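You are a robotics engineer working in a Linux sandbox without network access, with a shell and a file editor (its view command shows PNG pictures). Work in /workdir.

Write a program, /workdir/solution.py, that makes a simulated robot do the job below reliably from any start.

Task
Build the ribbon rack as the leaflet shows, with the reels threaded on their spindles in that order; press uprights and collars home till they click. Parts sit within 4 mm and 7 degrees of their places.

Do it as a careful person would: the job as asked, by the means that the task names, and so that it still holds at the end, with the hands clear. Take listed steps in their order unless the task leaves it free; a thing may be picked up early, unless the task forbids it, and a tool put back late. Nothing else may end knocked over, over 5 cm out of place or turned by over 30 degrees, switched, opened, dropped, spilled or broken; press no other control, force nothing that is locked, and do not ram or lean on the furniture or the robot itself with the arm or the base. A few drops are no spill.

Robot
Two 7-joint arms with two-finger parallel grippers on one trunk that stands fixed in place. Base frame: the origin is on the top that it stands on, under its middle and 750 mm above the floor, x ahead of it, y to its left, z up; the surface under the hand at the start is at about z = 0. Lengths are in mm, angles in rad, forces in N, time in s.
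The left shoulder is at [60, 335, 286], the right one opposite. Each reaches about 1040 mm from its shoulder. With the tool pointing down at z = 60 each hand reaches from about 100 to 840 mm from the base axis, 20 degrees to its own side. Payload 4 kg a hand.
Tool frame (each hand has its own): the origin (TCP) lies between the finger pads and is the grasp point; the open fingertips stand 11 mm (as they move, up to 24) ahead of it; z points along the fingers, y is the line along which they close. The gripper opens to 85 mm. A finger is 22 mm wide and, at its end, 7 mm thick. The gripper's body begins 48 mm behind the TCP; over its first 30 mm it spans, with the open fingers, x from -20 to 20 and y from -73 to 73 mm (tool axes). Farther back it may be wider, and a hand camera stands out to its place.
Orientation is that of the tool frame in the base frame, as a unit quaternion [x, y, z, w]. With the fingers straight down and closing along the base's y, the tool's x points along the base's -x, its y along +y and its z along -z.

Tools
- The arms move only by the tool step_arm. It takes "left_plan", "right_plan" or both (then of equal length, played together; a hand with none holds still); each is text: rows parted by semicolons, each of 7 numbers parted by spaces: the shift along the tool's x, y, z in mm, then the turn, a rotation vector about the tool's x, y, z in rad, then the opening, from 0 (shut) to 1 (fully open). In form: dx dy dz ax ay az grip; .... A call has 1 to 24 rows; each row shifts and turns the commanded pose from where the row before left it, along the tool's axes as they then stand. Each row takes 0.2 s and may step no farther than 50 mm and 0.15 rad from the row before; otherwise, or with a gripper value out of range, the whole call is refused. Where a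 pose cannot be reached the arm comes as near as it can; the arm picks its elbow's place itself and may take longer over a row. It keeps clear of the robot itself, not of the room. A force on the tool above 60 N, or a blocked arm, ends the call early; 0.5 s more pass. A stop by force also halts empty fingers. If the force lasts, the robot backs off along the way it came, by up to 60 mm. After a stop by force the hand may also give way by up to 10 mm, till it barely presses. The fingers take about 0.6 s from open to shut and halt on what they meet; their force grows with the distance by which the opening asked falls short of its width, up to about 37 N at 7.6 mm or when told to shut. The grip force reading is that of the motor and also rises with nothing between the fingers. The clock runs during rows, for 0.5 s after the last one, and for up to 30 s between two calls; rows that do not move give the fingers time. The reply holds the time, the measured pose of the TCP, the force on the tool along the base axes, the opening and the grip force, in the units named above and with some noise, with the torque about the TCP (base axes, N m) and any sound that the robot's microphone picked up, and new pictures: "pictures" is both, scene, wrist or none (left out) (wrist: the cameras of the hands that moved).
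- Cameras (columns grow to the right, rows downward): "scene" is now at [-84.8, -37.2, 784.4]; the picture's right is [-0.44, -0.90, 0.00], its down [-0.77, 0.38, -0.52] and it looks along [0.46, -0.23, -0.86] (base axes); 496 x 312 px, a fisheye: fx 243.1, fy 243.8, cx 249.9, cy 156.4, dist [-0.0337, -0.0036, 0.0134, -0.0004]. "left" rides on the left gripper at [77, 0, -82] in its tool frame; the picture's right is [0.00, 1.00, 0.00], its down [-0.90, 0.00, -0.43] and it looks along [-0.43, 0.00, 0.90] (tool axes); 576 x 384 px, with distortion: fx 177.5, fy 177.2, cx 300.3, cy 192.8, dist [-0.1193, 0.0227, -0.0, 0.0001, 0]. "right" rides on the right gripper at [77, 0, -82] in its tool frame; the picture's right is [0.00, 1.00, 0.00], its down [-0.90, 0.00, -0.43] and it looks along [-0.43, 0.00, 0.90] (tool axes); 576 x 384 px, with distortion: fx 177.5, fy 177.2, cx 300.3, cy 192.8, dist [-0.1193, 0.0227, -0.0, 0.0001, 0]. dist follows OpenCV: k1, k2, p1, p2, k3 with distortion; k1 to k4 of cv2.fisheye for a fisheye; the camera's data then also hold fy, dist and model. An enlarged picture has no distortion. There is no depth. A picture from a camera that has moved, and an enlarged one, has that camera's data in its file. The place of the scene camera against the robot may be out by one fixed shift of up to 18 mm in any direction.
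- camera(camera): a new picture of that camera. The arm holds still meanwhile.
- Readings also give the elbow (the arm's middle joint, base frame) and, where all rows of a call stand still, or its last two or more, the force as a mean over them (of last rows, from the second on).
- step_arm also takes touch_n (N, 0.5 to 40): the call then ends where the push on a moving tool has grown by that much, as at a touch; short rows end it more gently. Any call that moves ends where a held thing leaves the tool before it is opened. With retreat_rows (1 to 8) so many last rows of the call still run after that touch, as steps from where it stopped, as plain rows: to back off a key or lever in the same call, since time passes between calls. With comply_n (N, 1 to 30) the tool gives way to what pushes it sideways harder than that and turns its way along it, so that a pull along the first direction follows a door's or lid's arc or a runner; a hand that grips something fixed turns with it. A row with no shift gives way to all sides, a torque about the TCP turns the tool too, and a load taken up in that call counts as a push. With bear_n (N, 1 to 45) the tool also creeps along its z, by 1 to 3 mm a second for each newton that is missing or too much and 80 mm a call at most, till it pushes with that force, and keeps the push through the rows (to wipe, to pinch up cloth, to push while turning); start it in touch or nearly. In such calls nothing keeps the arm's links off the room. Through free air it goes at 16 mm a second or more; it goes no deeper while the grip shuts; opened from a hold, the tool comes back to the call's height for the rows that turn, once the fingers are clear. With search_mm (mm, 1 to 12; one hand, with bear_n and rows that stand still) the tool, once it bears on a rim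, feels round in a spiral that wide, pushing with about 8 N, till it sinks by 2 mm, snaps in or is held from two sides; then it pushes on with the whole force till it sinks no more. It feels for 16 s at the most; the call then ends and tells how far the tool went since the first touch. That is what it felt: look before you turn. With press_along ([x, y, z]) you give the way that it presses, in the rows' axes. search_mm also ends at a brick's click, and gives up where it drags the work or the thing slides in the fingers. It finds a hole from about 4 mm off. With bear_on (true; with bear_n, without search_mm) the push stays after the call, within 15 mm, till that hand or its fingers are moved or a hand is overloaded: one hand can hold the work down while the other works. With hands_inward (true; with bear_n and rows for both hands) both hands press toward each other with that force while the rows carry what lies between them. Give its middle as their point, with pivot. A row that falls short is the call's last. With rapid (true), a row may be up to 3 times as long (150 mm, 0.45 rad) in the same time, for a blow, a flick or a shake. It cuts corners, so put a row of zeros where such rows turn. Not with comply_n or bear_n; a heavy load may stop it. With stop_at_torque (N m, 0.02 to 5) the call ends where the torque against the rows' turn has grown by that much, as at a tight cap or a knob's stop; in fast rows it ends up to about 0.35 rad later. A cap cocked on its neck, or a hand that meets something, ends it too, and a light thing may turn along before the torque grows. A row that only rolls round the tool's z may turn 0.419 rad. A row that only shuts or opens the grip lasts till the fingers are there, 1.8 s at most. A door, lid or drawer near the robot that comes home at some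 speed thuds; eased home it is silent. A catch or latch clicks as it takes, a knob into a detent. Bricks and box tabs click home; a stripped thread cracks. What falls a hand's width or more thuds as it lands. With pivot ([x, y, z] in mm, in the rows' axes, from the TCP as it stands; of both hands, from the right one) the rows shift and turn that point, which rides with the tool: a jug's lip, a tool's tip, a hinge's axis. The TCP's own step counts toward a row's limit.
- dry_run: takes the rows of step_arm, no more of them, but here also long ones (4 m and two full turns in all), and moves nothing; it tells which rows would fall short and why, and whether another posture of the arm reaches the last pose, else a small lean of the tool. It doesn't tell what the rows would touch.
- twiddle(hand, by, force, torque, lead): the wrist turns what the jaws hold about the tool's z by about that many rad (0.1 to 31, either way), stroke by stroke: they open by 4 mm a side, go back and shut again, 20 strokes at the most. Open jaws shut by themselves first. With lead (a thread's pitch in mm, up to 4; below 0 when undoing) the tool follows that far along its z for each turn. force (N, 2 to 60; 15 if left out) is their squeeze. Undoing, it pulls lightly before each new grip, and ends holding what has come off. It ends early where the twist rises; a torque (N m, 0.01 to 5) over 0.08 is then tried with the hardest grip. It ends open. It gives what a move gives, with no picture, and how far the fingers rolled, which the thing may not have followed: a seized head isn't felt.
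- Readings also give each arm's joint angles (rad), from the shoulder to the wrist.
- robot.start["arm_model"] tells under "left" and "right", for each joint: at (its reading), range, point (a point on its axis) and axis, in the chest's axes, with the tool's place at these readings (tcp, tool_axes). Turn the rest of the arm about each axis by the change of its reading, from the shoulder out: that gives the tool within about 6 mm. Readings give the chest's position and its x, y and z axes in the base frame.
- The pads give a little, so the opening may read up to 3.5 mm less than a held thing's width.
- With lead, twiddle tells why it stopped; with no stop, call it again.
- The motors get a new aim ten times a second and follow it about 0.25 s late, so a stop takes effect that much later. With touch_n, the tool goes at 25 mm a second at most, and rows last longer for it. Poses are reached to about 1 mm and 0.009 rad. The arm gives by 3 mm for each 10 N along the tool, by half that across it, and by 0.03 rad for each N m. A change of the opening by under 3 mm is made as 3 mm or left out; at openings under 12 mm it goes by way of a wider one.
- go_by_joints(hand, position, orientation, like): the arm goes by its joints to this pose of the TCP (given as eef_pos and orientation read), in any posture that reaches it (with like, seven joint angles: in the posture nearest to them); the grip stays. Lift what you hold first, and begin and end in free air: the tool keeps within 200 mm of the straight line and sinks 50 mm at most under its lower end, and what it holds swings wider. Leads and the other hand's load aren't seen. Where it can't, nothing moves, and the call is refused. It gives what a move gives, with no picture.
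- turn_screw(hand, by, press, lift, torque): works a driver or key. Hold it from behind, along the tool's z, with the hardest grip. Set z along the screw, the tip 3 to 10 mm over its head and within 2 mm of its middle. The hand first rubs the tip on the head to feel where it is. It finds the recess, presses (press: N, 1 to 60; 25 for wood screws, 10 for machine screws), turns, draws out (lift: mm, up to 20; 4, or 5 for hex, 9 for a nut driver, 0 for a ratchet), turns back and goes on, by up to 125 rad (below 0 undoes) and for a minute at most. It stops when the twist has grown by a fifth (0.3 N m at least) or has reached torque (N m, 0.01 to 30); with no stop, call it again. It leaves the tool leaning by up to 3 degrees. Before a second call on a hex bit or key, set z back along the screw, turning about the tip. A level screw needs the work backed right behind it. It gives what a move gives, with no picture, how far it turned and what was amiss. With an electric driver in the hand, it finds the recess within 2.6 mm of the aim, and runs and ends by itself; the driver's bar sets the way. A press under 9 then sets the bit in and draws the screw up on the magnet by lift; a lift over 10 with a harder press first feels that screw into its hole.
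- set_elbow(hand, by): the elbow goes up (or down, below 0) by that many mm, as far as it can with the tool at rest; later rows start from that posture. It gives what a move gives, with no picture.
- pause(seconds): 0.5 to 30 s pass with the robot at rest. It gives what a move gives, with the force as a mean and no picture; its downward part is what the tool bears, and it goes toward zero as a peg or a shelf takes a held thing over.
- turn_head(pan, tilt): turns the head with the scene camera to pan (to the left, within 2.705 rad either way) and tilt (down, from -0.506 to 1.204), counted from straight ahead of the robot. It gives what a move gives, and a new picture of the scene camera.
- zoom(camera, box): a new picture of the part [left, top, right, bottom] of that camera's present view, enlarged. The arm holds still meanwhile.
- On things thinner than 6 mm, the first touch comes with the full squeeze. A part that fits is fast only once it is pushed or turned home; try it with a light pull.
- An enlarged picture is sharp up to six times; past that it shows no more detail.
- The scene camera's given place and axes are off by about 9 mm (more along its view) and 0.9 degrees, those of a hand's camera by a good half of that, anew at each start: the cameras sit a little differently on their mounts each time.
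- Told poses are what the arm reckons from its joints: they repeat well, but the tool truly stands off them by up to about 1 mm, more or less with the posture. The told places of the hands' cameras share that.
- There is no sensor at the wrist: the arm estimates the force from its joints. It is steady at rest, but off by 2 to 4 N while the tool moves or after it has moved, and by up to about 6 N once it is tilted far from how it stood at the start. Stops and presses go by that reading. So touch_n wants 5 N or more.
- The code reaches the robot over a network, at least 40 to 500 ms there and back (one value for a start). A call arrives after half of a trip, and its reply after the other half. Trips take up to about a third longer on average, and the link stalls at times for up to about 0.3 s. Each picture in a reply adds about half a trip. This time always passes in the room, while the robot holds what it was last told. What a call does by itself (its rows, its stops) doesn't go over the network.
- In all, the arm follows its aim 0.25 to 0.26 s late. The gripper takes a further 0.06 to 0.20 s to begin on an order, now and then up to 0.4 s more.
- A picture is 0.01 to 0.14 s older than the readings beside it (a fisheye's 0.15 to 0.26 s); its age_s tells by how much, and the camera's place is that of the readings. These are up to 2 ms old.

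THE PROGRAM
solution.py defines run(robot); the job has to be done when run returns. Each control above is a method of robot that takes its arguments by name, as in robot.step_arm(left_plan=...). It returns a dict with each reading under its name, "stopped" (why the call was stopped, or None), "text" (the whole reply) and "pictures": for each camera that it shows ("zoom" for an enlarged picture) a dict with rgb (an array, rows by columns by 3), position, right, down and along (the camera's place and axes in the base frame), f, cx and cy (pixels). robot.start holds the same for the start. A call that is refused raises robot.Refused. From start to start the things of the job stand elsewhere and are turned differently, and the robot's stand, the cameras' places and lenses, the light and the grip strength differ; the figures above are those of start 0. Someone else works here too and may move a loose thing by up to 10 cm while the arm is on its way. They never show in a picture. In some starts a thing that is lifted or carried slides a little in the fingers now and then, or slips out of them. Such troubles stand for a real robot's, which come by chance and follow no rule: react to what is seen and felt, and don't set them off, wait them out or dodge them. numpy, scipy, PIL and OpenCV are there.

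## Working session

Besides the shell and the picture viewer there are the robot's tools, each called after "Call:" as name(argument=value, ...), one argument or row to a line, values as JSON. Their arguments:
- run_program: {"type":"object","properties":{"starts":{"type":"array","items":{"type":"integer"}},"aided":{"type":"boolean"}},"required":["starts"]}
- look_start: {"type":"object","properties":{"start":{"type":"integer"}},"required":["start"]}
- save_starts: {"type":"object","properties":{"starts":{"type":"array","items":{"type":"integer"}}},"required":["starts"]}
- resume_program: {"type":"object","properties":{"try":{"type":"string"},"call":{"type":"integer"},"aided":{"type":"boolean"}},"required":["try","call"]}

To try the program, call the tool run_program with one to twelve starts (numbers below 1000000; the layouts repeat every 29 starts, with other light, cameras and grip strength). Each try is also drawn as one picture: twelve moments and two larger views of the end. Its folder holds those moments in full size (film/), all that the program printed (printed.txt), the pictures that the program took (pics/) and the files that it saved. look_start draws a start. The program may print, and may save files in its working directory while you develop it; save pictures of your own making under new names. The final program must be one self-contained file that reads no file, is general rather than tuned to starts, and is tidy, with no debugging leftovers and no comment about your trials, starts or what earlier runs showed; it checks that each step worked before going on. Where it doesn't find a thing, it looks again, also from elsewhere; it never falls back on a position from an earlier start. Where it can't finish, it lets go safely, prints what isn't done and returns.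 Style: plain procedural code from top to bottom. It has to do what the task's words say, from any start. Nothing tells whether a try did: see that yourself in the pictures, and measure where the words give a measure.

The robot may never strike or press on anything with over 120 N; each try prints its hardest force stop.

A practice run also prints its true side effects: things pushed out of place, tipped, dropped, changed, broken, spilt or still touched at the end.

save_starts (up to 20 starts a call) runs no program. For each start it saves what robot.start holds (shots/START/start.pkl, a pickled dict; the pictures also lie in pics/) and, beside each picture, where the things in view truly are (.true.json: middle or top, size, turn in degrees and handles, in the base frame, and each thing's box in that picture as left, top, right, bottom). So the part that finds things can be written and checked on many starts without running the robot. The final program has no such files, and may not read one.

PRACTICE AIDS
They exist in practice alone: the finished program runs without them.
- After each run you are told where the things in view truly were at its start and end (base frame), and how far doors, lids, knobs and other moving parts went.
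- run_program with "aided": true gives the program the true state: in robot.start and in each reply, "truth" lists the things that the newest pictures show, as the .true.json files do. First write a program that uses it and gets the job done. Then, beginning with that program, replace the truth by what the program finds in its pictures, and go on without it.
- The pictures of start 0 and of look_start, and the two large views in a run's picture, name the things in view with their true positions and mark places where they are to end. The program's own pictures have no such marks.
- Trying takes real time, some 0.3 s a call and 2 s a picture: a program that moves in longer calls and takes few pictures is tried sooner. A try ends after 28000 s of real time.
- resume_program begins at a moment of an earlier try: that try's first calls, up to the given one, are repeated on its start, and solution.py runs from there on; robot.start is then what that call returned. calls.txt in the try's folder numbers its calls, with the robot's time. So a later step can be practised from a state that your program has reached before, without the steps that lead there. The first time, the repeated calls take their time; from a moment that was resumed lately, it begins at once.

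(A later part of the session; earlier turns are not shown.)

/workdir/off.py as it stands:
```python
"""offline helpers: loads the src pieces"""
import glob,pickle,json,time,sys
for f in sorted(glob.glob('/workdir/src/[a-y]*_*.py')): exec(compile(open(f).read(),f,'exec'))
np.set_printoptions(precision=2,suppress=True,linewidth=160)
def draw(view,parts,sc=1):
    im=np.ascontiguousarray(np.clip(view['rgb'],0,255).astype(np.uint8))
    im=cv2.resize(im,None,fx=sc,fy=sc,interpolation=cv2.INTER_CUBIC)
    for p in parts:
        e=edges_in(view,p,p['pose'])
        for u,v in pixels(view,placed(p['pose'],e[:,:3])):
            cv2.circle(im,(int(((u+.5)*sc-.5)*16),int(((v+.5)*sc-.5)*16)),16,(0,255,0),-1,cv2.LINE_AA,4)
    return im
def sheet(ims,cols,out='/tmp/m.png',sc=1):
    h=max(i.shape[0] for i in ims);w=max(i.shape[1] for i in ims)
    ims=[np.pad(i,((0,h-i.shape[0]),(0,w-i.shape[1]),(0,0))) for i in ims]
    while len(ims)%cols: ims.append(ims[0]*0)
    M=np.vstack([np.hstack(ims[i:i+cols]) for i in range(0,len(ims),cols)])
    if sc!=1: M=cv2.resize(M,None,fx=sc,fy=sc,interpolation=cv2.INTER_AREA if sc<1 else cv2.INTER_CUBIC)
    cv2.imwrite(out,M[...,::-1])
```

```bash
cd /workdir; cat src/f_steps.py src/g_main.py src/z_dev.py
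```

```text
# ---------------------------------------------------------------- taking and putting

def place_on(on, seat, way, entered, aside=0, click=False):
    """A seat in another part, the way to it, and from how far above the seat on a part counts as being in."""
    return {'on': on, 'seat': seat, 'way': way, 'entered': entered, 'aside': aside, 'click': click, 'clicks': STATE['clicks']}


def free_place(frame):
    return place_on(PARTS['tray'], inverse(PARTS['tray']['pose']) @ frame, [(0, 0, LIFT)], LIFT)


def free_places(part):
    """Some places on the bench where the part can rest in a handy way: the roomiest and nearest first.

    An upright is stood on its back edge, from where it can be taken by its faces.
    """
    middle, width, places = middle_of(part['shape']), grip_width(part), []
    if part['kind'] == 'upright':
        lying, grip, width = spun(X, -90), pose((0, 18, 66)) @ spun(X, 30) @ downward(90), 12
    elif is_disc(part):
        lying, grip = pose(), round_grip(part, 0, 0, 0)
    else:
        tilt, pitch = (95, -55) if part['kind'] == 'spindle' else (90, -90)
        lying, grip = spun(Y, tilt), round_grip(part, middle[2], pitch, 0)
    lying = lying @ pose(-middle)
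    lying = shifted(lying, (MAT_TOP + 1 - placed(lying, part['shape']['skin'])[:, 2].min()) * Z)
    hole = (PARTS['tray']['pose'] @ stand_seats()[0])[:3, 3]
    for x, y, yaw in product(range(-390, 360, 25), range(-110, 101, 25), range(0, 360, 45)):
        frame = bench_axes() @ pose((x, y, 0)) @ spun(Z, yaw) @ lying
        cost = min(awkwardness(hand, backed(frame @ grip, 70)) for hand in HANDS)
        if cost < 4 and distance_to(dict(part, pose=frame), [hole], 60) > 55:
            room = clearance([shifted(frame @ grip, 8 * Z)], width + SPARE_OPENING, (part['shape'], inverse(grip)), [part['name']], 30)
            if room > 10:
                corners = outline_of(dict(part, pose=frame))
                step = np.ptp(ground_under(corners + 8 * np.sign(corners - corners.mean(0))))
                places.append((np.hypot(*(frame[:2, 3] - (centre_of(part)[:2] + hole[:2]) / 2)) / 15 + cost + min(step, 8) - room, frame))
    return [free_place(frame) for _, frame in sorted(places, key=lambda place: place[0])[:60:3]]


def approach(part, place, hands):
    """Brings an open hand close to the part, and measures where that lies. Returns the hand and its grip."""
    for _ in range(3):
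        hand, grip = choose_grip(part, place, hands)
        planned = part['pose'] @ grip
        park(other_hand(hand))
        set_opening(hand, opening_for(part, planned)[0])
        if not travel(hand, backed(planned, 70)):
            raise Trouble(f"there is no way to the {part['name']}")
        views = [snap_part(hand, part)]
        if part['on'] is PARTS['tray']:
            check_part(part['on'], views)
        if not check_part(part, views):
            raise Trouble(f"the {part['name']} is not where it was")
        distance, angle = gap(planned, part['pose'] @ grip)
        if distance < 4 and angle < 4:
            break
    return hand, grip


def pick_up(part, place, hands):
    """Takes the part so that it can go to its place. Returns the hand."""
    hand, grip = approach(part, place, hands)
    tool, opening = part['pose'] @ grip, opening_now(hand)
    go_straight(hand, backed(tool, 35))
    left = feel_to(hand, tool)
    if left > 5:
        go_straight(hand, backed(tool, 70))
        raise Trouble(f"something is in the way of the {part['name']}")
    if left > 1:
        tool = backed(tool, left + 0.5)
        go_straight(hand, tool)
    set_opening(hand, 0)
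    if not grips(hand, part):
        set_opening(hand, opening)
        go_straight(hand, backed(tool, 70))
        raise Trouble(f"the fingers missed the {part['name']}")
    HANDS[hand]['held'] = part
    seats = [] if part['on'] is None else [(part['on'], inverse(part['on']['pose']) @ part['pose'])]
    part.update(hand=hand, in_hand=inverse(tool) @ part['pose'], on=None, taken_from=(part['pose'], part['on']),
                seats=seats + [(place['on'], place['seat'])])
    go_straight(hand, shifted(tool, LIFT * Z), 6)
    return hand


def let_go(hand, on):
    part = HANDS[hand]['held']
    set_opening(hand, grip_width(part) + TIGHT_OPENING)
    HANDS[hand]['held'] = None
    release(part, on)


def carry_to(hand, place):
    """Carries the held part to the entry of its place. Returns the tool's pose with the part home, or None."""
    part, width = HANDS[hand]['held'], grip_width(HANDS[hand]['held'])
    ways = ways_to_put(hand, part, part['in_hand'], place)
    for _, tool in sorted(ways, key=lambda way: way[0] + gap(HANDS[hand]['aim'], way[1])[1] / 90):
        if can_carry(hand, reading(hand, 'joint angles'), HANDS[hand]['aim'], tool, place, width, load_of(hand)):
            travel(hand, lookout_for(tool, place))
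            return tool
    return None


def line_up(hand, place):
    """Carries the held part to its place and measures both. Returns the tool's pose with the part home."""
    part = HANDS[hand]['held']
    for _ in range(3):
        tool = carry_to(hand, place)
        if tool is None:
            raise Trouble(f"there is no way to carry the {part['name']}")
        seat = inverse(place['on']['pose']) @ tool @ part['in_hand']
        if not check_held(hand):
            raise Trouble(f"the {part['name']} lies badly in the fingers")
        if not check_part(place['on'], [snap_part(hand, place['on'])]):
            raise Trouble(f"the {place['on']['name']} is not where it was")
        measured = place['on']['pose'] @ seat @ inverse(part['in_hand'])
        if gap(measured, tool)[0] < 6 and gap(measured, tool)[1] < 4:
            break
    return measured


def short_of(hand, tool):
    return reading(hand, 'eef_pos')[2] - tool[2, 3]


def tap_for_hole(hand, tool, entered):
    """Gets the foot of the held spindle from the top of the stand into the hole. Returns whether it is in.

    A picture tells well in which direction the foot lies, and the top that it touches tells how far away.
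    """
    state, part = HANDS[hand], HANDS[hand]['held']
    seat = tool @ part['in_hand']
    if not check_held(hand):
        return False
    sight = part['pose'][:3, 3] - (tool_pose(hand) @ state['mount'] @ state['correction'])[:3, 3]
    touching = shifted(part['pose'], sight * (seat[2, 3] + FLANGE_LOW - part['pose'][2, 3]) / sight[2])
    tool = seat @ inverse(touching) @ tool_pose(hand)
    for offset in (0, 1.6, -1.6, 3.2, -3.2):
        goal = shifted(tool, offset * unit(sight * (1, 1, 0)))
        rise(hand, FLANGE_LOW + 4 - short_of(hand, goal))
        go_exactly(hand, shifted(goal, (FLANGE_LOW + 4) * Z))
        if feel_to(hand, goal, 10) < entered:
            return True
    return False


def circle_for_hole(hand, tool, entered):
    """Feels round in spirals for as long as the held part sinks. Returns whether it is in."""
    state, before = HANDS[hand], np.inf
    while entered < short_of(hand, tool) < before - 2:
        before = short_of(hand, tool)
        play(hand, [state['aim']] * 3, bear_n=9, search_mm=4, press_along=(-state['aim'][2, :3]).tolist())
        state['aim'] = shifted(tool_pose(hand), -max(0, reading(hand, 'wrist_force')[2]) / 2 * Z)
        feel_to(hand, shifted(state['aim'], -short_of(hand, tool) * Z), 9)
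    return short_of(hand, tool) <= entered


def lower_into(hand, tool, place):
    """Lowers the held part into its place, and feels for the hole if it meets the rim. Returns whether it is in."""
    state, path, entered = HANDS[hand], way_in(tool, place), place['entered']
    go_exactly(hand, path[0])
    play(hand, path[1:], touch_n=6)
    if short_of(hand, tool) > entered:
        play(hand, [frame for frame in path if frame[2, 3] < state['aim'][2, 3]] or path[-1:], touch_n=11)
    feel_for_hole = tap_for_hole if state['held']['kind'] == 'spindle' else circle_for_hole
    if short_of(hand, tool) <= entered or feel_for_hole(hand, tool, entered):
        return True
    rise(hand, 3)
    play(hand, [frame for frame in path[::-1] if short_of(hand, frame) < -2] or [state['aim']])
    return False


def press(hand, most):
    """Pushes down harder and harder, till it clicks or up to this force."""
    start, clicks = tool_pose(hand), STATE['clicks']
    aim = HANDS[hand]['aim']
    for _ in range(14):
        aim = shifted(aim, -np.clip((most + 2 - reading(hand, 'wrist_force')[2]) / 2, 1, 4) * Z)
        if play(hand, between(HANDS[hand]['aim'], aim, 2.5) + [aim]) or STATE['clicks'] > clicks:
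            break
        if reading(hand, 'wrist_force')[2] > most or reading(hand, 'eef_pos')[2] < start[2, 3] - 10:
            break
    go_straight(hand, shifted(HANDS[hand]['aim'], (reading(hand, 'eef_pos')[2] - HANDS[hand]['aim'][2, 3]) * Z), 6)


def press_from_above(hand, part):
    """Presses a part home with the fingertips on top of it."""
    if part['kind'] == 'upright':
        opening, spot = 0, pose((0, LOWER_NOTCH[0] - 1, 58))
    else:
        opening, spot = 12, pose((0, 0, 5))
    tool = pointed(pose(placed(part['pose'] @ spot, (0, 0, fingertip(opening))), HANDS[hand]['aim'][:3, :3]), -Z)
    rise(hand, 55 if part['kind'] == 'upright' else 30)
    set_opening(hand, opening)
    if travel(hand, shifted(tool, 25 * Z)):
        if feel_to(hand, shifted(tool, -3 * Z)) < 14:
            press(hand, 52)
        go_straight(hand, shifted(tool, 30 * Z))


def carry(part, place, hands):
    """Takes the part to its place and lets go of it there. Returns the hand."""
    hand = pick_up(part, place, hands)
    if not any(lower_into(hand, line_up(hand, place), place) for _ in range(3)):
        raise Trouble(f"the {part['name']} does not go in")
    if part['kind'] == 'upright' and STATE['clicks'] == place['clicks']:
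        press(hand, 22)
    let_go(hand, place['on'])
    part['pose'] = place['on']['pose'] @ place['seat']
    play(hand, way_out(HANDS[hand]['aim'], place))
    if place['on']['kind'] in ('base', 'rack'):
        check_part(place['on'], [snap_part(hand, place['on'])])
    if not place['click'] and not (check_part(part, [snap_part(hand, part)]) and sits_in(part, place)):
        lose(part)
        raise Trouble(f"the {part['name']} does not sit right")
    return hand


def put(part, place, hands):
    """Gets the part into its place, and makes sure by the click or by a look that it sits there."""
    if part['on'] is not place['on'] or not (place['click'] or sits_in(part, place)):
        hands = [carry(part, place, hands)] * 2
    for hand in hands:
        if place['click'] and STATE['clicks'] == place['clicks']:
            park(other_hand(hand))
            press_from_above(hand, part)
    if place['click'] and STATE['clicks'] == place['clicks']:
        part['on'] = None
        raise Trouble(f"the {part['name']} did not click")
    return part


def sits_in(part, place):
    seat = place['on']['pose'] @ place['seat']
    return gap(part['pose'], seat)[0] < 5 and angle_between(part['pose'][:3, 2], seat[:3, 2]) < 6


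def set_down(hand):
    """Lowers the held part till it rests, lets go of it, and draws the hand away."""
    part = HANDS[hand]['held']
    skin = placed(part['pose'], part['shape']['skin'])
    goal = shifted(HANDS[hand]['aim'], -max(0, (skin[:, 2] - ground_under(skin)).min() + 2) * Z)
    if feel_to(hand, goal) > 5:
        feel_to(hand, goal, 10)
    let_go(hand, None)
    part['pose'] = settled(part, Z)
    play(hand, between(HANDS[hand]['aim'], backed(HANDS[hand]['aim'], 70)))


def lay_down(hand, places):
    """Sets the held part down on the first of these places that it can get to, or else right below."""
    for place in places:
        if carry_to(hand, place) is not None:
            check_held(hand)
            carry_to(hand, place)
            break
    set_down(hand)


def lay_aside(part):
    """Lays the part on a free place of the bench."""
    places = free_places(part)
    for place in places:
        try:
            hand = pick_up(part, place, ('right', 'left'))
        except NoWay:
            continue
        return lay_down(hand, [place, *places])
    raise NoWay(f"there is no way to lay the {part['name']} aside")


def make_way(part):
    """Lays the part where it is easier to take; if it is hemmed in, a neighbour goes instead."""
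    skin = placed(part['pose'], part['shape']['skin'])
    loose = [other for other in PARTS.values()
             if other is not part and other['on'] is None and is_small(other) and distance_to(other, skin, 40) < 30]
    for each in [part] + sorted(loose, key=lambda other: distance_to(other, skin, 40)):
        if any(ways_to_take(hand, each, grip) for _, grip in grips_of(each) for hand in HANDS):
            return lay_aside(each)
    raise Trouble(f"the {part['name']} cannot be taken")


def put_back(hand):
    """Gets rid of the held part: an upright goes back into its slot, anything else is laid down."""
    part = HANDS[hand]['held']
    frame, on = part['taken_from']
    place = dict(free_place(frame), entered=6)
    if part['kind'] == 'upright' and on is not None and carry_to(hand, place) is not None:
        check_held(hand)
        is_in = lower_into(hand, frame @ inverse(part['in_hand']), place)
        set_down(hand)
        part['on'] = on if is_in else None
    else:
        lay_down(hand, ([place] if on is None else []) + free_places(part))


def free_hands():
    """Sets down what the hands hold, and takes them up out of the work."""
    for hand, state in HANDS.items():
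        for _ in range(2):
            try:
                if state['held'] is not None:
                    put_back(hand)
                rise(hand, 200 - state['aim'][2, 3])
                break
            except Trouble as trouble:
                print(f'While clearing the hands: {trouble}.')


def attempt(step, *details):
    """Does the step, and takes stock anew whenever that goes wrong. Returns what the step returns."""
    for _ in range(6):
        try:
            return step(*details)
        except Trouble as trouble:
            print(f'Looking again: {trouble}.')
            free_hands()
            take_stock()
    return step(*details)


def fill(place, names, hands):
    """Puts one of these like parts in the place, making way for that if need be. Returns the part."""
    known = [PARTS[name] for name in names if name in PARTS]
    if not known:
        raise Trouble(f'the {names[0]} is not to be seen')
    seat = place['on']['pose'] @ place['seat']
    for part in [part for part in known if part['on'] is place['on'] and gap(part['pose'], seat)[0] < 20] or known:
        try:
            return put(part, place, hands)
        except NoWay:
            continue
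    make_way(known[0])
    return put(known[0], place, hands)
# ---------------------------------------------------------------- the job

def begin(robot):
    start = robot.start
    STATE.update(robot=robot, reply=start, chest=np.array(start['chest position']), clicks=0, rounds=0,
                 arms={hand: {key: np.array(value) for key, value in model.items()} for hand, model in start['arm_model'].items()})
    STATE['shoulders'] = {hand: STATE['chest'] + model['point'][1] for hand, model in STATE['arms'].items()}
    for hand in ('left', 'right'):
        lens = start['pictures'][hand]
        HANDS[hand] = {'aim': tool_pose(hand), 'axes': tool_pose(hand)[:3, :3], 'grip': 1.0, 'held': None, 'lens': lens,
                       'correction': np.eye(4), 'mount': inverse(tool_pose(hand)) @ camera_of(lens)}


def get_bearings():
    """Finds the large things, and learns from the base how the cameras sit on the hands."""
    for hand in HANDS:
        rise(hand, HIGH - HANDS[hand]['aim'][2, 3])
        park(hand)
    views = find_bench()
    tray = PARTS['tray']
    for i in (0, 1):
        add_part(f'upright {i + 1}', 'upright', tray['pose'] @ pose((*HOLDER_SLOTS[i], HOLDER_TOP)), tray)
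        add_part(f'spindle {i + 1}', 'spindle', tray['pose'] @ stand_seats()[i], tray)
    for name in (*UPPER_REELS, *LOWER_REELS, 'bar', 'collar 1', 'collar 2'):
        lose(new_part(name, name.split()[0], pose()))
    LOST['bar']['seats'] = [(tray, pose(CRADLE) @ spun(Y, 90))]
    for hand in ('left', 'right'):
        park(other_hand(hand))
        calibrate(hand)
    for name in ('tray', 'mat', 'leaflet'):
        if name in PARTS:
            move_part(PARTS[name], refit(PARTS[name], views, 16)[0])


def join(name, members):
    """From now on these parts count as one, which lies as the first of them does."""
    for member in members:
        del PARTS[member['name']]
    return add_part(name, name, members[0]['pose'], members[0]['on'])


def remaining(kind):
    return [name for name, part in (*PARTS.items(), *LOST.items()) if part['kind'] == kind]


def set_uprights():
    base = PARTS['base']
    uprights = [attempt(fill, place_on(base, seat, [(0, 0, 22)], 5, click=True), [f'upright {number}'], ('right', 'left'))
                for number, seat in zip((1, 2), upright_seats()[::-1])]
    join('rack', [base, *uprights])


def stand_spindle():
    """Stands a spindle in the stand's inner hole, with room all round it, and returns it."""
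    tray = PARTS['tray']
    place = place_on(tray, stand_seats()[0], [(0, 0, 26)], 6)
    foot = placed(tray['pose'] @ place['seat'], (0, 0, 30))
    names = sorted(remaining('spindle'), key=lambda name: distance_to(PARTS[name], [foot], 500) if name in PARTS else 1e3)
    spindle = fill(place, names[:1], ('right', 'left'))
    for part in list(PARTS.values()):
        skin = placed(part['pose'], part['shape']['skin'])
        if part is not spindle and is_small(part) and distance_to(spindle, skin[skin[:, 2] > STAND_TOP + 8], 70) < 65:
            lay_aside(part)
    return spindle


def make_roll(name):
    """Threads the reels on a spindle and locks them with a collar."""
    spindle = attempt(stand_spindle)
    members = [spindle]
    for colour in ROLLS[name]:
        depth = SPINDLE_TIP - reel_seat(colour)[2, 3] + reel_width(colour) / 2
        place = place_on(spindle, shifted(reel_seat(colour), 2 * Z), [(0, 0, depth + 7)], 4, aside=55)
        members.append(attempt(fill, place, [colour], ('left', 'right')))
        members[-1]['pose'] = spindle['pose'] @ reel_seat(colour)
    place = place_on(spindle, pose((0, 0, SHOULDER + 5)), [(0, 0, 34)], 15, aside=40, click=True)
    join(name, [*members, attempt(fill, place, remaining('collar'), ('right', 'left'))])


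def lay_in_rack(name):
    notch, middle, way = {'upper roll': (UPPER_NOTCH, 74.6, [(0, 0, 40)]),
                          'lower roll': (LOWER_NOTCH, 74.6, [(0, -14, 55), (0, 0, 6)]),
                          'bar': (BAR_NOTCH, 0, [(0, -10, 40), (0, 0, 6)])}[name]
    attempt(fill, place_on(PARTS['rack'], notch_seat(notch, middle), way, 4), [name], ('right', 'left'))


def run(robot):
    begin(robot)
    to_do = ['uprights', *ROLLS, 'bar']
    try:
        get_bearings()
        take_stock()
        while to_do:
            if to_do[0] == 'uprights':
                set_uprights()
            else:
                if to_do[0] in ROLLS:
                    make_roll(to_do[0])
                lay_in_rack(to_do[0])
            del to_do[0]
        print('The rack is built.')
    except (Trouble, robot.Refused) as trouble:
        print(f"Stopped, because {trouble}. Not done: {', '.join(to_do)}.")
    free_hands()
    for hand in HANDS:
        park(hand)


# ================================================================ development only
import pickle, time, traceback, os
np.set_printoptions(precision=1, suppress=True, linewidth=200)
LOG = []; SHEET = []; CASES = []; CALLS = [0]
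def log(*a): LOG.append(f"[{CALLS[0]} t{STATE['reply']['t']}] " + ' '.join(str(x) for x in a))
class Counting:
    def __init__(s, r): s.r = r; s.start = r.start; s.Refused = r.Refused
    def __getattr__(s, n):
        def f(**k):
            CALLS[0] += 1; r = getattr(s.r, n)(**k)
            if 'left_eef_pos' in r:
                h = k.get('hand') or ('left' if 'left_plan' in k else 'right')
                snd = [l for l in r['text'].split('\n') if not l.startswith(('t:', 'left', 'right', 'chest', 'head'))]
                opts = {a: b for a, b in k.items() if 'plan' not in a and a != 'hand'} if n == 'step_arm' else ''
                LOG.append(f"  {CALLS[0]} {n} {h} {k.get(h+'_plan','').count(';')+1}r {opts or ''} t{r['t']} p{r[h+'_eef_pos']} e{np.array(r[h+'_eef_pos'])-HANDS[h]['aim'][:3,3]} F{r[h+'_wrist_force']} w{r[h+'_gripper_width']} q{np.array(r[h+'_joint angles'])} {' '.join(snd)[:200]}")
            return r
        return f
def draw(view, part, frame, text):
    im = np.ascontiguousarray(np.clip(view['rgb'], 0, 255).astype(np.uint8))
    for u, v in pixels(view, placed(frame, edges_in(view, part, frame)[:, :3])): cv2.circle(im, (int(u * 16), int(v * 16)), 14, (0, 255, 0), -1, cv2.LINE_AA, 4)
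    cv2.putText(im, text, (3, 15), 0, 0.5, (0, 255, 255), 1)
    return im
def state_now():
    return {'PARTS': {n: {k: (v['name'] if k == 'on' and v else v) for k, v in p.items() if k not in ('shape', 'taken_from', 'seats')} for n, p in PARTS.items()},
            'HANDS': {h: {k: (v['name'] if k == 'held' and v else v) for k, v in s.items() if k != 'lens'} for h, s in HANDS.items()},
            'arms': STATE['arms'], 'shoulders': STATE['shoulders'], 'chest': STATE['chest'], 'calls': CALLS[0],
            'reply': {k: v for k, v in STATE['reply'].items() if k not in ('pictures', 'truth', 'arm_model')}}
PICS = []
def keep_case(tag, name=None, views=()):
    ids = []
    for v in views:
        if 'id' not in v:
            v['id'] = len(PICS); PICS.append(dict(v, rgb=cv2.imencode('.png', np.clip(v['rgb'] + .5, 0, 255).astype(np.uint8))[1]))
        ids.append(v['id'])
    CASES.append(dict(state_now(), tag=tag, name=name, views=ids)); return len(CASES) - 1
def note(n, tag, part, before, frame, share, views):
    m = move_between(before, frame)
    text = f"{len(SHEET)} k{n} c{CALLS[0]} {tag} {part['name']} {share:.2f} d{m[:3]} r{np.degrees(m[3:])}"
    log('fit', text, 'at', frame[:3, 3])
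    view = max(views, key=lambda v: len(edges_in(v, part, frame)))
    SHEET.append(cv2.imencode('.jpg', draw(view, part, frame, text)[..., ::-1], [1, 88])[1])
_refit, _check_held, _best_fit, _look_round, _find_bench, _choose_grip, _fit_camera = refit, check_held, best_fit, look_round, find_bench, choose_grip, fit_camera
LAST = {}
def best_fit(part, views, *a, **k):
    LAST['fit'] = r = _best_fit(part, views, *a, **k); LAST['views'] = views; return r
def refit(part, views, *a):
    n = keep_case('refit', part['name'], views); r = _refit(part, views, *a); note(n, 'rest', part, part['pose'], *r, views); return r
def check_held(hand):
    part = HANDS[hand]['held']; before = part['pose']; state = state_now(); r = _check_held(hand)
    n = keep_case('held', part['name'], LAST['views']); CASES[n].update(state); note(n, 'held', part, before, *LAST['fit'], LAST['views']); return r
def look_round(*a):
    r = _look_round(*a); log('look_round case', keep_case('round', None, r), len(r)); return r
def find_bench():
    r = _find_bench(); log('bench case', keep_case('bench', None, r), {n: (p['pose'][:2, 3], round(yaw_of(p['pose']))) for n, p in PARTS.items()}); return r
def fit_camera(hand, part, views):
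    n = keep_case('camera', hand, views); r = _fit_camera(hand, part, views); m = move_between(np.eye(4), HANDS[hand]['correction']); log('camera', n, hand, r, m[:3], np.degrees(m[3:]) * 10); return r
def choose_grip(part, place, hands):
    n = keep_case('grip', part['name']); CASES[n]['place'] = dict(place, on=place['on']['name']); t = time.process_time()
    h, g = _choose_grip(part, place, hands); log('grip case', n, part['name'], h, 'pitch', round(angle_between(g[:3, 2], -Z)), 'z', round(g[2, 3]), 'cpu', round(time.process_time() - t, 1)); return h, g
_look_closely, _look_down, _take_stock = look_closely, look_down, take_stock
def look_down(*a):
    r = _look_down(*a); LAST['down'] = LAST.get('down', []) + r; return r
def look_closely(part, ray):
    LAST['down'] = []; before = part['pose']; state = state_now(); r = _look_closely(part, ray)
    n = keep_case('close', part['name'], LAST['down']); CASES[n].update(state, ray=ray, before=before, kind=part['kind'])
    for v in LAST['down']: note(n, 'close', part, before, part['pose'], fit(part, [v], freedom(2, 0.5), 2.0)[1], [v]); log('colour', colour_of(v, part) * (1, 100, 100))
    log('close', part['name'], r, len(LAST['down'])); return r
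def take_stock():
    _take_stock(); log('stock', keep_case('stock'), 'LOST', list(LOST), {n: (placed(p['pose'], middle_of(p['shape'])).round().tolist(), round(angle_between(p['pose'][:3, 2], Z))) for n, p in PARTS.items() if is_small(p)})
_init = Trouble.__init__
def _logged(s, *a): log('TROUBLE', *a); _init(s, *a)
Trouble.__init__ = _logged
_run = globals().get('run')
def run(robot):
    robot = Counting(robot); t0 = time.time()
    try: dev(robot)
    except Exception:
        print(traceback.format_exc()[-600:]); print('\n'.join(l[:200] for l in LOG[-2:]))
    finally:
        print('cpu', round(time.process_time()))
        open('log.txt', 'w').write('\n'.join(LOG)); pickle.dump(SHEET, open('sheet.pkl', 'wb')); pickle.dump((CASES, PICS), open('cases.pkl', 'wb'))
```

```bash
cd /workdir; cat ed.py offc.py fk.py lg.sh sh2.py; ls
```

```text
def sub(f,a,b,n=1):
    f='/workdir/src/'+f if '/' not in f else f
    s=open(f).read(); assert s.count(a)==n,(f,a,s.count(a)); open(f,'w').write(s.replace(a,b))
exec(open('/workdir/off.py').read())
def load(run):
    global CASES,PICS
    CASES,PICS=pickle.load(open(glob.glob(f'/workdir/runs/{run}*')[0]+'/cases.pkl','rb'))
    return CASES
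def restore(c):
    PARTS.clear();HANDS.clear()
    STATE.update(arms=c['arms'],shoulders=c['shoulders'],chest=c['chest'],reply=c['reply'],clicks=0)
    for n,p in c['PARTS'].items(): PARTS[n]=dict({'doubts':0},**p,shape=shape_of(p['kind']))
    for p in PARTS.values(): p['on']=PARTS.get(p['on'])
    for h,s in c['HANDS'].items(): HANDS[h]=dict(s,held=PARTS.get(s['held']))
    return [dict(PICS[i],rgb=cv2.imdecode(PICS[i]['rgb'],1).astype(np.float32)) for i in c['views']]
def cases(tag): return [c for c in CASES if c['tag']==tag]
"""offline kinematic run of the flow from a 'stock' case (no physics, perfect vision)"""
exec(open('/workdir/offc.py').read())
import copy
class Fake:
    class Refused(Exception): pass
    def go_by_joints(s,hand,position,orientation,like):
        goal=pose(position,Rotation.from_quat(orientation).as_matrix())
        sg=np.ones(7)
        q=ik(hand,np.array(like,float),[goal])
        setq(hand,q,goal);return STATE['reply']
def ik(hand,joints,path):
    for goal in path:
        for _ in range(60):
            tool,J,pts=arm_at(hand,joints)
            e=np.r_[goal[:3,3]-tool[:3,3],300*turn_of(goal[:3,:3]@tool[:3,:3].T)]
            if np.linalg.norm(e)<1: break
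            st=J.T@np.linalg.solve(J@J.T+4*np.eye(6),e);joints=joints+st*min(1,0.2/np.abs(st).max())
        else: OUT.append(f'!!IK {hand} {goal[:3,3]}')
    return joints
def setq(hand,q,goal):
    r=STATE['reply'];r[hand+'_joint angles']=q;r[hand+'_eef_pos']=goal[:3,3].copy();r[hand+'_orientation']=Rotation.from_matrix(goal[:3,:3]).as_quat()
    r['stopped']=None;r['text']='';r[hand+'_wrist_force']=[0,0,0]
OUT=[];ROWS=[0]
def play(hand,path,**o):
    s=HANDS[hand];setq(hand,ik(hand,reading(hand,'joint angles'),path),path[-1]);s['aim']=path[-1];ROWS[0]+=len(path)+4
    STATE['reply'][hand+'_gripper_width']=85*s['grip'] if s['grip']>0 or s['held'] is None else grip_width(s['held'])
    take_reply(STATE['reply'])
def grips(hand,part): return True
def snap_part(*a): return None
def check_part(*a): return True
def check_held(*a): return True
def press(hand,most): STATE['clicks']+=1
def take_stock(): raise Stop()
class Stop(Exception): pass
_cg=choose_grip
def choose_grip(part,place,hands):
    t=time.process_time();h,g=_cg(part,place,hands);OUT.append(f"{part['name']}:{h[0]}{round(angle_between(g[:3,2],-Z))}"+(f'({time.process_time()-t:.0f}s)' if time.process_time()-t>3 else ''));return h,g
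def first_stock(run):
    load(run);restore(cases('stock')[0]);STATE['reply']=dict(STATE['reply']);STATE['robot']=Fake();LOST.clear();OUT.clear();ROWS[0]=0
def flow(run,prep=None):
    first_stock(run)
    if prep: prep()
    try:
        set_uprights()
        for n in ROLLS: make_roll(n);lay_in_rack(n)
        lay_in_rack('bar');r='OK'
    except Stop: r='FAIL'
    except Trouble as e: r='FAIL '+str(e)
    print(run,r,ROWS[0]//5,'s',' '.join(OUT),flush=True)
if __name__=='__main__' and 'fk.py' in sys.argv[0]:
    for run in sys.argv[1:]: flow(run)
def end_state(run):
    P,H,S=pickle.load(open(f'/tmp/end_{run}.pkl','rb'));restore(dict(S,PARTS=P,HANDS=H,views=[]));STATE.update(S,robot=Fake())
def blockers(path,opening,ignore=()):
    P=dict(PARTS);r={}
    for n,p in P.items():
        if n in ignore: continue
        PARTS.clear();PARTS[n]=p;v=clearance(path,opening,None,[],7)
        if v<7:r[n]=round(float(v),1)
    PARTS.clear();PARTS.update(P);return r
def why_take(name,hand,which=None):
    p=PARTS[name];w=grip_width(p)
    for i,(c,g) in enumerate(grips_of(p)):
      if which is None or i in which:
        for spin in spins_of(p,15):
            t=p['pose']@spin@g
            if t[2,2]<-0.8: print(i,t[:3,3].round(),t[:3,2].round(2),round(yaw_of(t)),round(awkwardness(hand,t),1),blockers([t,shifted(t,20*Z)],w,[name]),blockers([backed(t,d) for d in (0,12,35,70)],w+12,[name]))
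def grip_case(run,i):
    load(run);c=CASES[i];restore(c);STATE.update(reply=dict(STATE['reply']),robot=Fake())
    return PARTS[c['name']],dict(c['place'],on=PARTS[c['place']['on']])
def why(part,place,hands=('right','left'),n=3):
    print(part['name'],centre_of(part).round(),part['pose'][:3,2].round(2))
    for hand in hands:
        for c,g in grips_of(part):
            T=ways_to_take(hand,part,g)
            if not T: continue
            P=ways_to_put(hand,part,inverse(g),place);r=[]
            for a,take in T[:n]:
                f=route(hand,reading(hand,'joint angles'),HANDS[hand]['aim'],backed(take,70),grip_width(part)+12,None)
                q=f and follow(hand,f[1],between(backed(take,70),take)+between(take,shifted(take,30*Z)))
                if q is None: r.append('noroute' if not f else 'nofollow');continue
                part['hand']=hand;r.append(''.join('Y' if can_carry(hand,q,shifted(take,30*Z),put,place,grip_width(part),(part['shape'],inverse(g))) else 'n' for _,put in P[:6]));del part['hand']
            print(hand[0],c,g[:3,3].round(),round(angle_between(g[:3,2],-Z)),len(T),len(P),r)
#!/bin/bash
# lg.sh run from to
cut -c1-330 runs/$1/log.txt | sed -e 's/ q\[[^]]*\]//' -e 's/the force on the tool changed by as much as was asked.*/TOUCH/' -e "s/, 'press_along.*}/}/" -e 's/step_arm //' -e 's/stopped in row/st/' -e 's/(\(left\|right\) hand)//' | awk -v a=$2 -v b=$3 '{n=$1; gsub(/\[/,"",n); if(n+0>=a && n+0<=b) print}'
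import sys,pickle,cv2,numpy as np,glob
# sh2.py cols scale run:idx,idx ...
cols=int(sys.argv[1]);sc=float(sys.argv[2]);ims=[]
for a in sys.argv[3:]:
    r,idx=a.split(':');S=pickle.load(open(glob.glob(f'runs/{r}')[0]+'/sheet.pkl','rb'))
    ims+=[cv2.resize(cv2.imdecode(S[int(i)],1),(int(576*sc),int(384*sc)),interpolation=cv2.INTER_AREA if sc<1 else cv2.INTER_CUBIC) for i in idx.split(',')]
while len(ims)%cols: ims.append(ims[0]*0)
cv2.imwrite('/tmp/m.png',np.vstack([np.hstack(ims[i:i+cols]) for i in range(0,len(ims),cols)]))
dev.py
dev0.py
ed.py
ex.py
fk.py
ins.py
kin.py
lg.sh
lib0.py
m1.py
m2.py
meas.py
meas2.py
mk.py
mont.py
off.py
offc.py
pics
runs
sh.py
sh2.py
shots
showshots.py
sim.py
solution.py
src
src_020
start0
t1.py
t10.py
t11.py
t12.py
t13.py
t14.py
t15.py
t16.py
t17.py
t18.py
t2.py
t3.py
t4.py
t5.py
t6.py
t7.py
t8.py
t9.py
tab.py
```

```bash
cd /workdir; grep -h -B1 -A2 "held thing left" runs/0{18,19,20}_*/log.txt | cut -c1-260 | sed -e 's/ q\[[^]]*\]//' | head -90; cat off.py dev.py; cat t17.py; cat t15.py
```

```text
  83 step_arm right 6r  t163.2 p[465.3, -345.3, 119.0] e[-0.1 -0.1  1.1] F[4.1, -1.5, -1.5] w12.0 
  84 step_arm right 14r  t165.8 p[457.8, -252.9, 244.4] e[  8.6 -93.    1.5] F[5.1, -2.8, -0.1] w0.0 heard: thud stopped in row 11 (right hand): the held thing left the tool; the commanded pose is now the measured one
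[84 t165.8] TROUBLE the upright 1 slipped out
  85 step_arm right 3r  t167.6 p[457.3, -253.1, 244.2] e[-0.5 -0.2 -0.2] F[4.3, -2.9, -1.0] w85.1 
--
  460 step_arm right 3r  t925.7 p[607.4, -451.3, 31.1] e[-0.6 -0.3  0.8] F[0.4, -0.1, 0.6] w8.0 
  461 step_arm right 6r  t927.6 p[607.1, -451.8, 61.5] e[-0.9 -0.8  1.2] F[0.8, 1.6, -2.0] w0.0 stopped in row 6 (right hand): the held thing left the tool; the commanded pose is now the measured one
[461 t927.6] TROUBLE the bar slipped out
  462 step_arm right 7r  t930.4 p[607.2, -451.3, 198.5] e[ 0.1  0.5 -1.5] F[-1.3, -0.1, -0.7] w0.0 
--
  496 step_arm right 6r  t994.9 p[605.6, -460.1, 55.6] e[0.2 0.4 0.3] F[0.2, -0.3, -2.3] w7.6 
  497 step_arm right 22r  t997.0 p[605.1, -452.4, 135.0] e[   2.4 -186.4    0.9] F[1.1, 0.5, -1.3] w0.0 stopped in row 5 (right hand): the held thing left the tool; the commanded pose is now the measured one
[497 t997.0] TROUBLE the bar slipped out
  498 step_arm right 4r  t998.4 p[605.2, -452.6, 199.8] e[ 0.1 -0.2 -0.2] F[-2.2, 0.2, -3.4] w0.0 
--
  502 step_arm right 6r  t1109.0 p[652.1, -360.9, 72.9] e[ 0.8 -0.6  1.4] F[-0.7, -0.2, -3.0] w7.7 
  503 step_arm right 10r  t1111.0 p[599.2, -233.0, 88.8] e[  54.5 -129.   -15.4] F[-0.6, -0.2, -1.9] w0.0 stopped in row 6 (right hand): the held thing left the tool; the commanded pose is now the measured one
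[503 t1111.0] TROUBLE the bar slipped out
  504 step_arm right 6r  t1112.9 p[598.7, -233.1, 199.9] e[-0.5 -0.1 -0.1] F[-2.7, 1.2, -0.3] w0.0 
--
  345 step_arm right 6r  t774.8 p[486.2, -283.4, 113.9] e[ 0.4 -0.1  0.2] F[1.8, 0.3, -1.6] w53.6 
  346 step_arm right 22r  t777.0 p[487.8, -278.4, 194.0] e[ -57.2 -187.8   25.9] F[1.1, -0.2, -0.5] w0.0 heard: thud stopped in row 5 (right hand): the held thing left the tool; the commanded pose is now the measured one
[346 t777.0] TROUBLE the upper roll slipped out
  347 step_arm right 1r  t778.0 p[487.8, -278.3, 199.7] e[ 0.   0.1 -0.3] F[2.5, 0.8, -0.4] w0.0 
--
  493 step_arm right 6r  t1062.2 p[473.2, -35.3, 109.9] e[-1.2 -0.  -0.4] F[0.6, -1.1, -0.4] w53.1 
  494 step_arm right 1r  t1064.0 p[486.5, -35.6, 133.8] e[-1.2  0.5 -0.6] F[1.3, -1.5, 0.2] w0.0 stopped in row 1 (right hand): the held thing left the tool; the commanded pose is now the measured one
[494 t1064.0] TROUBLE the lower roll slipped out
  495 step_arm right 4r  t1064.9 p[486.3, -35.2, 147.0] e[ -0.2   0.4 -53. ] F[1.3, -1.6, 1.1] w0.0 stopped in row 1 (right hand): the held thing left the tool; the commanded pose is now the measured one
  496 step_arm right 3r  t1066.9 p[486.5, -35.3, 146.9] e[ 0.2 -0.1 -0.1] F[1.3, -1.6, 1.0] w85.3 
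  497 step_arm right 20r  t1071.8 p[539.6, -263.1, 248.3] e[ 0.4 -0.  -0.2] F[-0.1, -2.1, 0.5] w85.3 
--
  438 step_arm left 6r  t822.5 p[484.8, -265.1, 117.3] e[-0.4  0.8  0.4] F[2.2, 1.1, -2.4] w54.0 
  439 step_arm left 18r  t824.5 p[486.2, -255.8, 157.8] e[ -14.3 -110.9    1. ] F[1.6, 0.7, -0.8] w28.0 stopped in row 4 (left hand): the held thing left the tool; the commanded pose is now the measured one
[439 t824.5] TROUBLE the lower roll slipped out
  440 step_arm left 3r  t826.0 p[486.4, -255.7, 200.3] e[0.2 0.1 0.3] F[-0.1, 3.3, 0.0] w0.0 heard: thud stopped in row 3 (left hand): the held thing left the tool; the commanded pose is now the measured one
  441 step_arm left 3r  t828.0 p[486.3, -255.7, 200.0] e[-0.1  0.  -0.3] F[0.0, 3.4, 0.0] w85.1 
  442 step_arm left 22r  t833.0 p[509.6, 320.6, 345.7] e[0.9 0.7 0.7] F[-0.9, -1.0, -0.5] w85.1 
--
  107 step_arm right 3r  t256.4 p[499.7, 15.7, 141.0] e[-0.6  0.  -0.2] F[1.2, 0.4, 1.8] w12.1 
  108 step_arm right 2r  t258.0 p[531.2, 14.2, 130.0] e[-1.  -0.1 -0.7] F[0.1, 1.5, 0.6] w0.0 stopped in row 2 (right hand): the held thing left the tool; the commanded pose is now the measured one
[108 t258.0] TROUBLE the right hand was stopped: stopped in row 2 (right hand): the held thing left the tool; the commanded pose is now the measured one
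  109 step_arm right 4r  t259.6 p[531.3, 14.0, 200.9] e[ 0.1 -0.2  0.9] F[0.7, 0.6, 1.0] w0.0 
  110 step_arm right 3r  t261.6 p[531.4, 14.5, 199.7] e[ 0.2  0.3 -0.3] F[0.6, 0.7, 1.5] w85.1 
--
  588 step_arm left 3r  t1257.0 p[474.0, -324.1, 87.1] e[-0.5  0.3 -0.1] F[0.4, -2.4, 1.3] w53.6 
  589 step_arm left 6r  t1259.6 p[475.2, -324.9, 117.6] e[ 0.7 -0.5  0.4] F[0.5, -1.6, 4.1] w0.0 heard: pop, thud, thud, thud stopped in row 6 (left hand): the held thing left the tool; the commanded pose is now the measur
[589 t1259.6] TROUBLE the lower roll slipped out
  590 step_arm left 5r  t1261.3 p[474.9, -324.6, 199.0] e[-0.3  0.3 -1. ] F[0.1, -2.6, 1.9] w0.0 
"""offline helpers: loads the src pieces"""
import glob,pickle,json,time,sys
for f in sorted(glob.glob('/workdir/src/[a-y]*_*.py')): exec(compile(open(f).read(),f,'exec'))
np.set_printoptions(precision=2,suppress=True,linewidth=160)
def draw(view,parts,sc=1):
    im=np.ascontiguousarray(np.clip(view['rgb'],0,255).astype(np.uint8))
    im=cv2.resize(im,None,fx=sc,fy=sc,interpolation=cv2.INTER_CUBIC)
    for p in parts:
        e=edges_in(view,p,p['pose'])
        for u,v in pixels(view,placed(p['pose'],e[:,:3])):
            cv2.circle(im,(int(((u+.5)*sc-.5)*16),int(((v+.5)*sc-.5)*16)),16,(0,255,0),-1,cv2.LINE_AA,4)
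    return im
def sheet(ims,cols,out='/tmp/m.png',sc=1):
    h=max(i.shape[0] for i in ims);w=max(i.shape[1] for i in ims)
    ims=[np.pad(i,((0,h-i.shape[0]),(0,w-i.shape[1]),(0,0))) for i in ims]
    while len(ims)%cols: ims.append(ims[0]*0)
    M=np.vstack([np.hstack(ims[i:i+cols]) for i in range(0,len(ims),cols)])
    if sc!=1: M=cv2.resize(M,None,fx=sc,fy=sc,interpolation=cv2.INTER_AREA if sc<1 else cv2.INTER_CUBIC)
    cv2.imwrite(out,M[...,::-1])
def dev(robot):
    _run(robot)
"""all recorded roll fits: old vs. new"""
exec(open('/workdir/offc.py').read())
import os
tag=sys.argv[1];ims=[]
def snap_part(hand,part,*a): return V[0]
for d in sorted(glob.glob('runs/019*')+glob.glob('runs/020*')):
    run=os.path.basename(d);CASES,PICS=pickle.load(open(d+'/cases.pkl','rb'));seen=set()
    for k,c in enumerate(CASES):
        if c['name'] in ('upper roll','lower roll')+(('bar',) if tag=='seat' else ()) and c['name'] in c['PARTS']:
            P=c['PARTS'][c['name']];t=time.time()
            if tag=='held' and c['tag']=='held' and c['name'] not in seen:
                seen.add(c['name']);V=restore(c);p=PARTS[c['name']];b=p['pose'];h=p['hand'];ok=check_held(h);s=fit(p,V,freedom(.01,.01),2)[1]
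            elif tag=='seat' and c['tag']=='refit' and P['on']=='rack':
                V=restore(c);p=PARTS[c['name']];b=p['pose'];p['pose'],s=refit(p,V);ok=s>GOOD_FIT
            else: continue
            mid=pose(middle_of(p['shape']));m=move_between(np.eye(4),inverse(b@mid)@p['pose']@mid);w=move_between(b@mid,p['pose']@mid)
            cs=colour_share(p,V,p['pose'][None])[0] if 'colour_share' in globals() and c['name']!='bar' else 0
            print(run,k,c['name'],ok,f'{s:.2f} col {cs:.2f} axial {m[2]:.1f} dz {w[2]:.1f} lat {np.hypot(*m[:2]):.1f} rot {angle_between(b[:3,2],p["pose"][:3,2]):.1f}  {time.time()-t:.1f}s')
            im=draw(V[0],[p]);cv2.putText(im,f'{run} {k} {s:.2f}',(3,15),0,.6,(255,255,0),2);ims.append(im)
pickle.dump(ims,open(f'/tmp/{tag}.pkl','wb'))
"""offline first take_stock with the recorded pictures, then the kinematic flow"""
exec(open('/workdir/fk.py').read())
G={};exec(open('/workdir/src/d_look.py').read(),globals().copy() if 0 else G) if 0 else None
import re
def real(name,file):
    s=open('/workdir/src/'+file).read();m=re.search(r'^def '+name+r'\(.*?(?=^def |\Z)',s,re.S|re.M);exec(m.group(0),globals())
stub=check_part,take_stock
for run in sys.argv[1:]:
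    load(run);first=cases('stock')[0]['calls']
    close=[v for c in cases('close') if c['calls']<=first for v in restore(c)]
    V=restore(cases('round')[0]);STATE.update(reply=dict(STATE['reply']),robot=Fake(),rounds=0);LOST.clear();OUT.clear();ROWS[0]=0
    for name in (*UPPER_REELS, *LOWER_REELS, 'bar', 'collar 1', 'collar 2'): lose(new_part(name, name.split()[0], pose()))
    LOST['bar']['seats'] = [(PARTS['tray'], pose(CRADLE) @ spun(Y, 90))]
    look_round=lambda a:V
    def look_down(spot,regions,*a):
        d=[np.linalg.norm(v['tool'][:2,3]-lookout(spot[:3,3],282,yaw_of(spot)-90,9)[:2,3]) for v in close]
        return [close[np.argmin(d)]] if min(d)<25 else []
    real('check_part','d_look.py');real('take_stock','db_search.py');t=time.time();take_stock();check_part,take_stock=stub
    print(run,round(time.time()-t),list(LOST),{n:(*centre_of(p).round().astype(int).tolist(),round(angle_between(p['pose'][:3,2],Z))) for n,p in PARTS.items() if is_small(p) and 'upr' not in n})
    try:
        set_uprights()
        for n in ROLLS: make_roll(n);lay_in_rack(n)
        lay_in_rack('bar');r='OK'
    except Stop: r='FAIL'
    print(run,r,ROWS[0]//5,'s',' '.join(OUT),flush=True)
    pickle.dump(({n:{k:(v['name'] if k=='on' and v else v) for k,v in p.items() if k in('name','kind','pose','on')} for n,p in PARTS.items()},{h:dict(s,held=None) for h,s in HANDS.items()},{k:v for k,v in STATE.items() if k!='robot'}),open(f'/tmp/end_{run}.pkl','wb'))
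```

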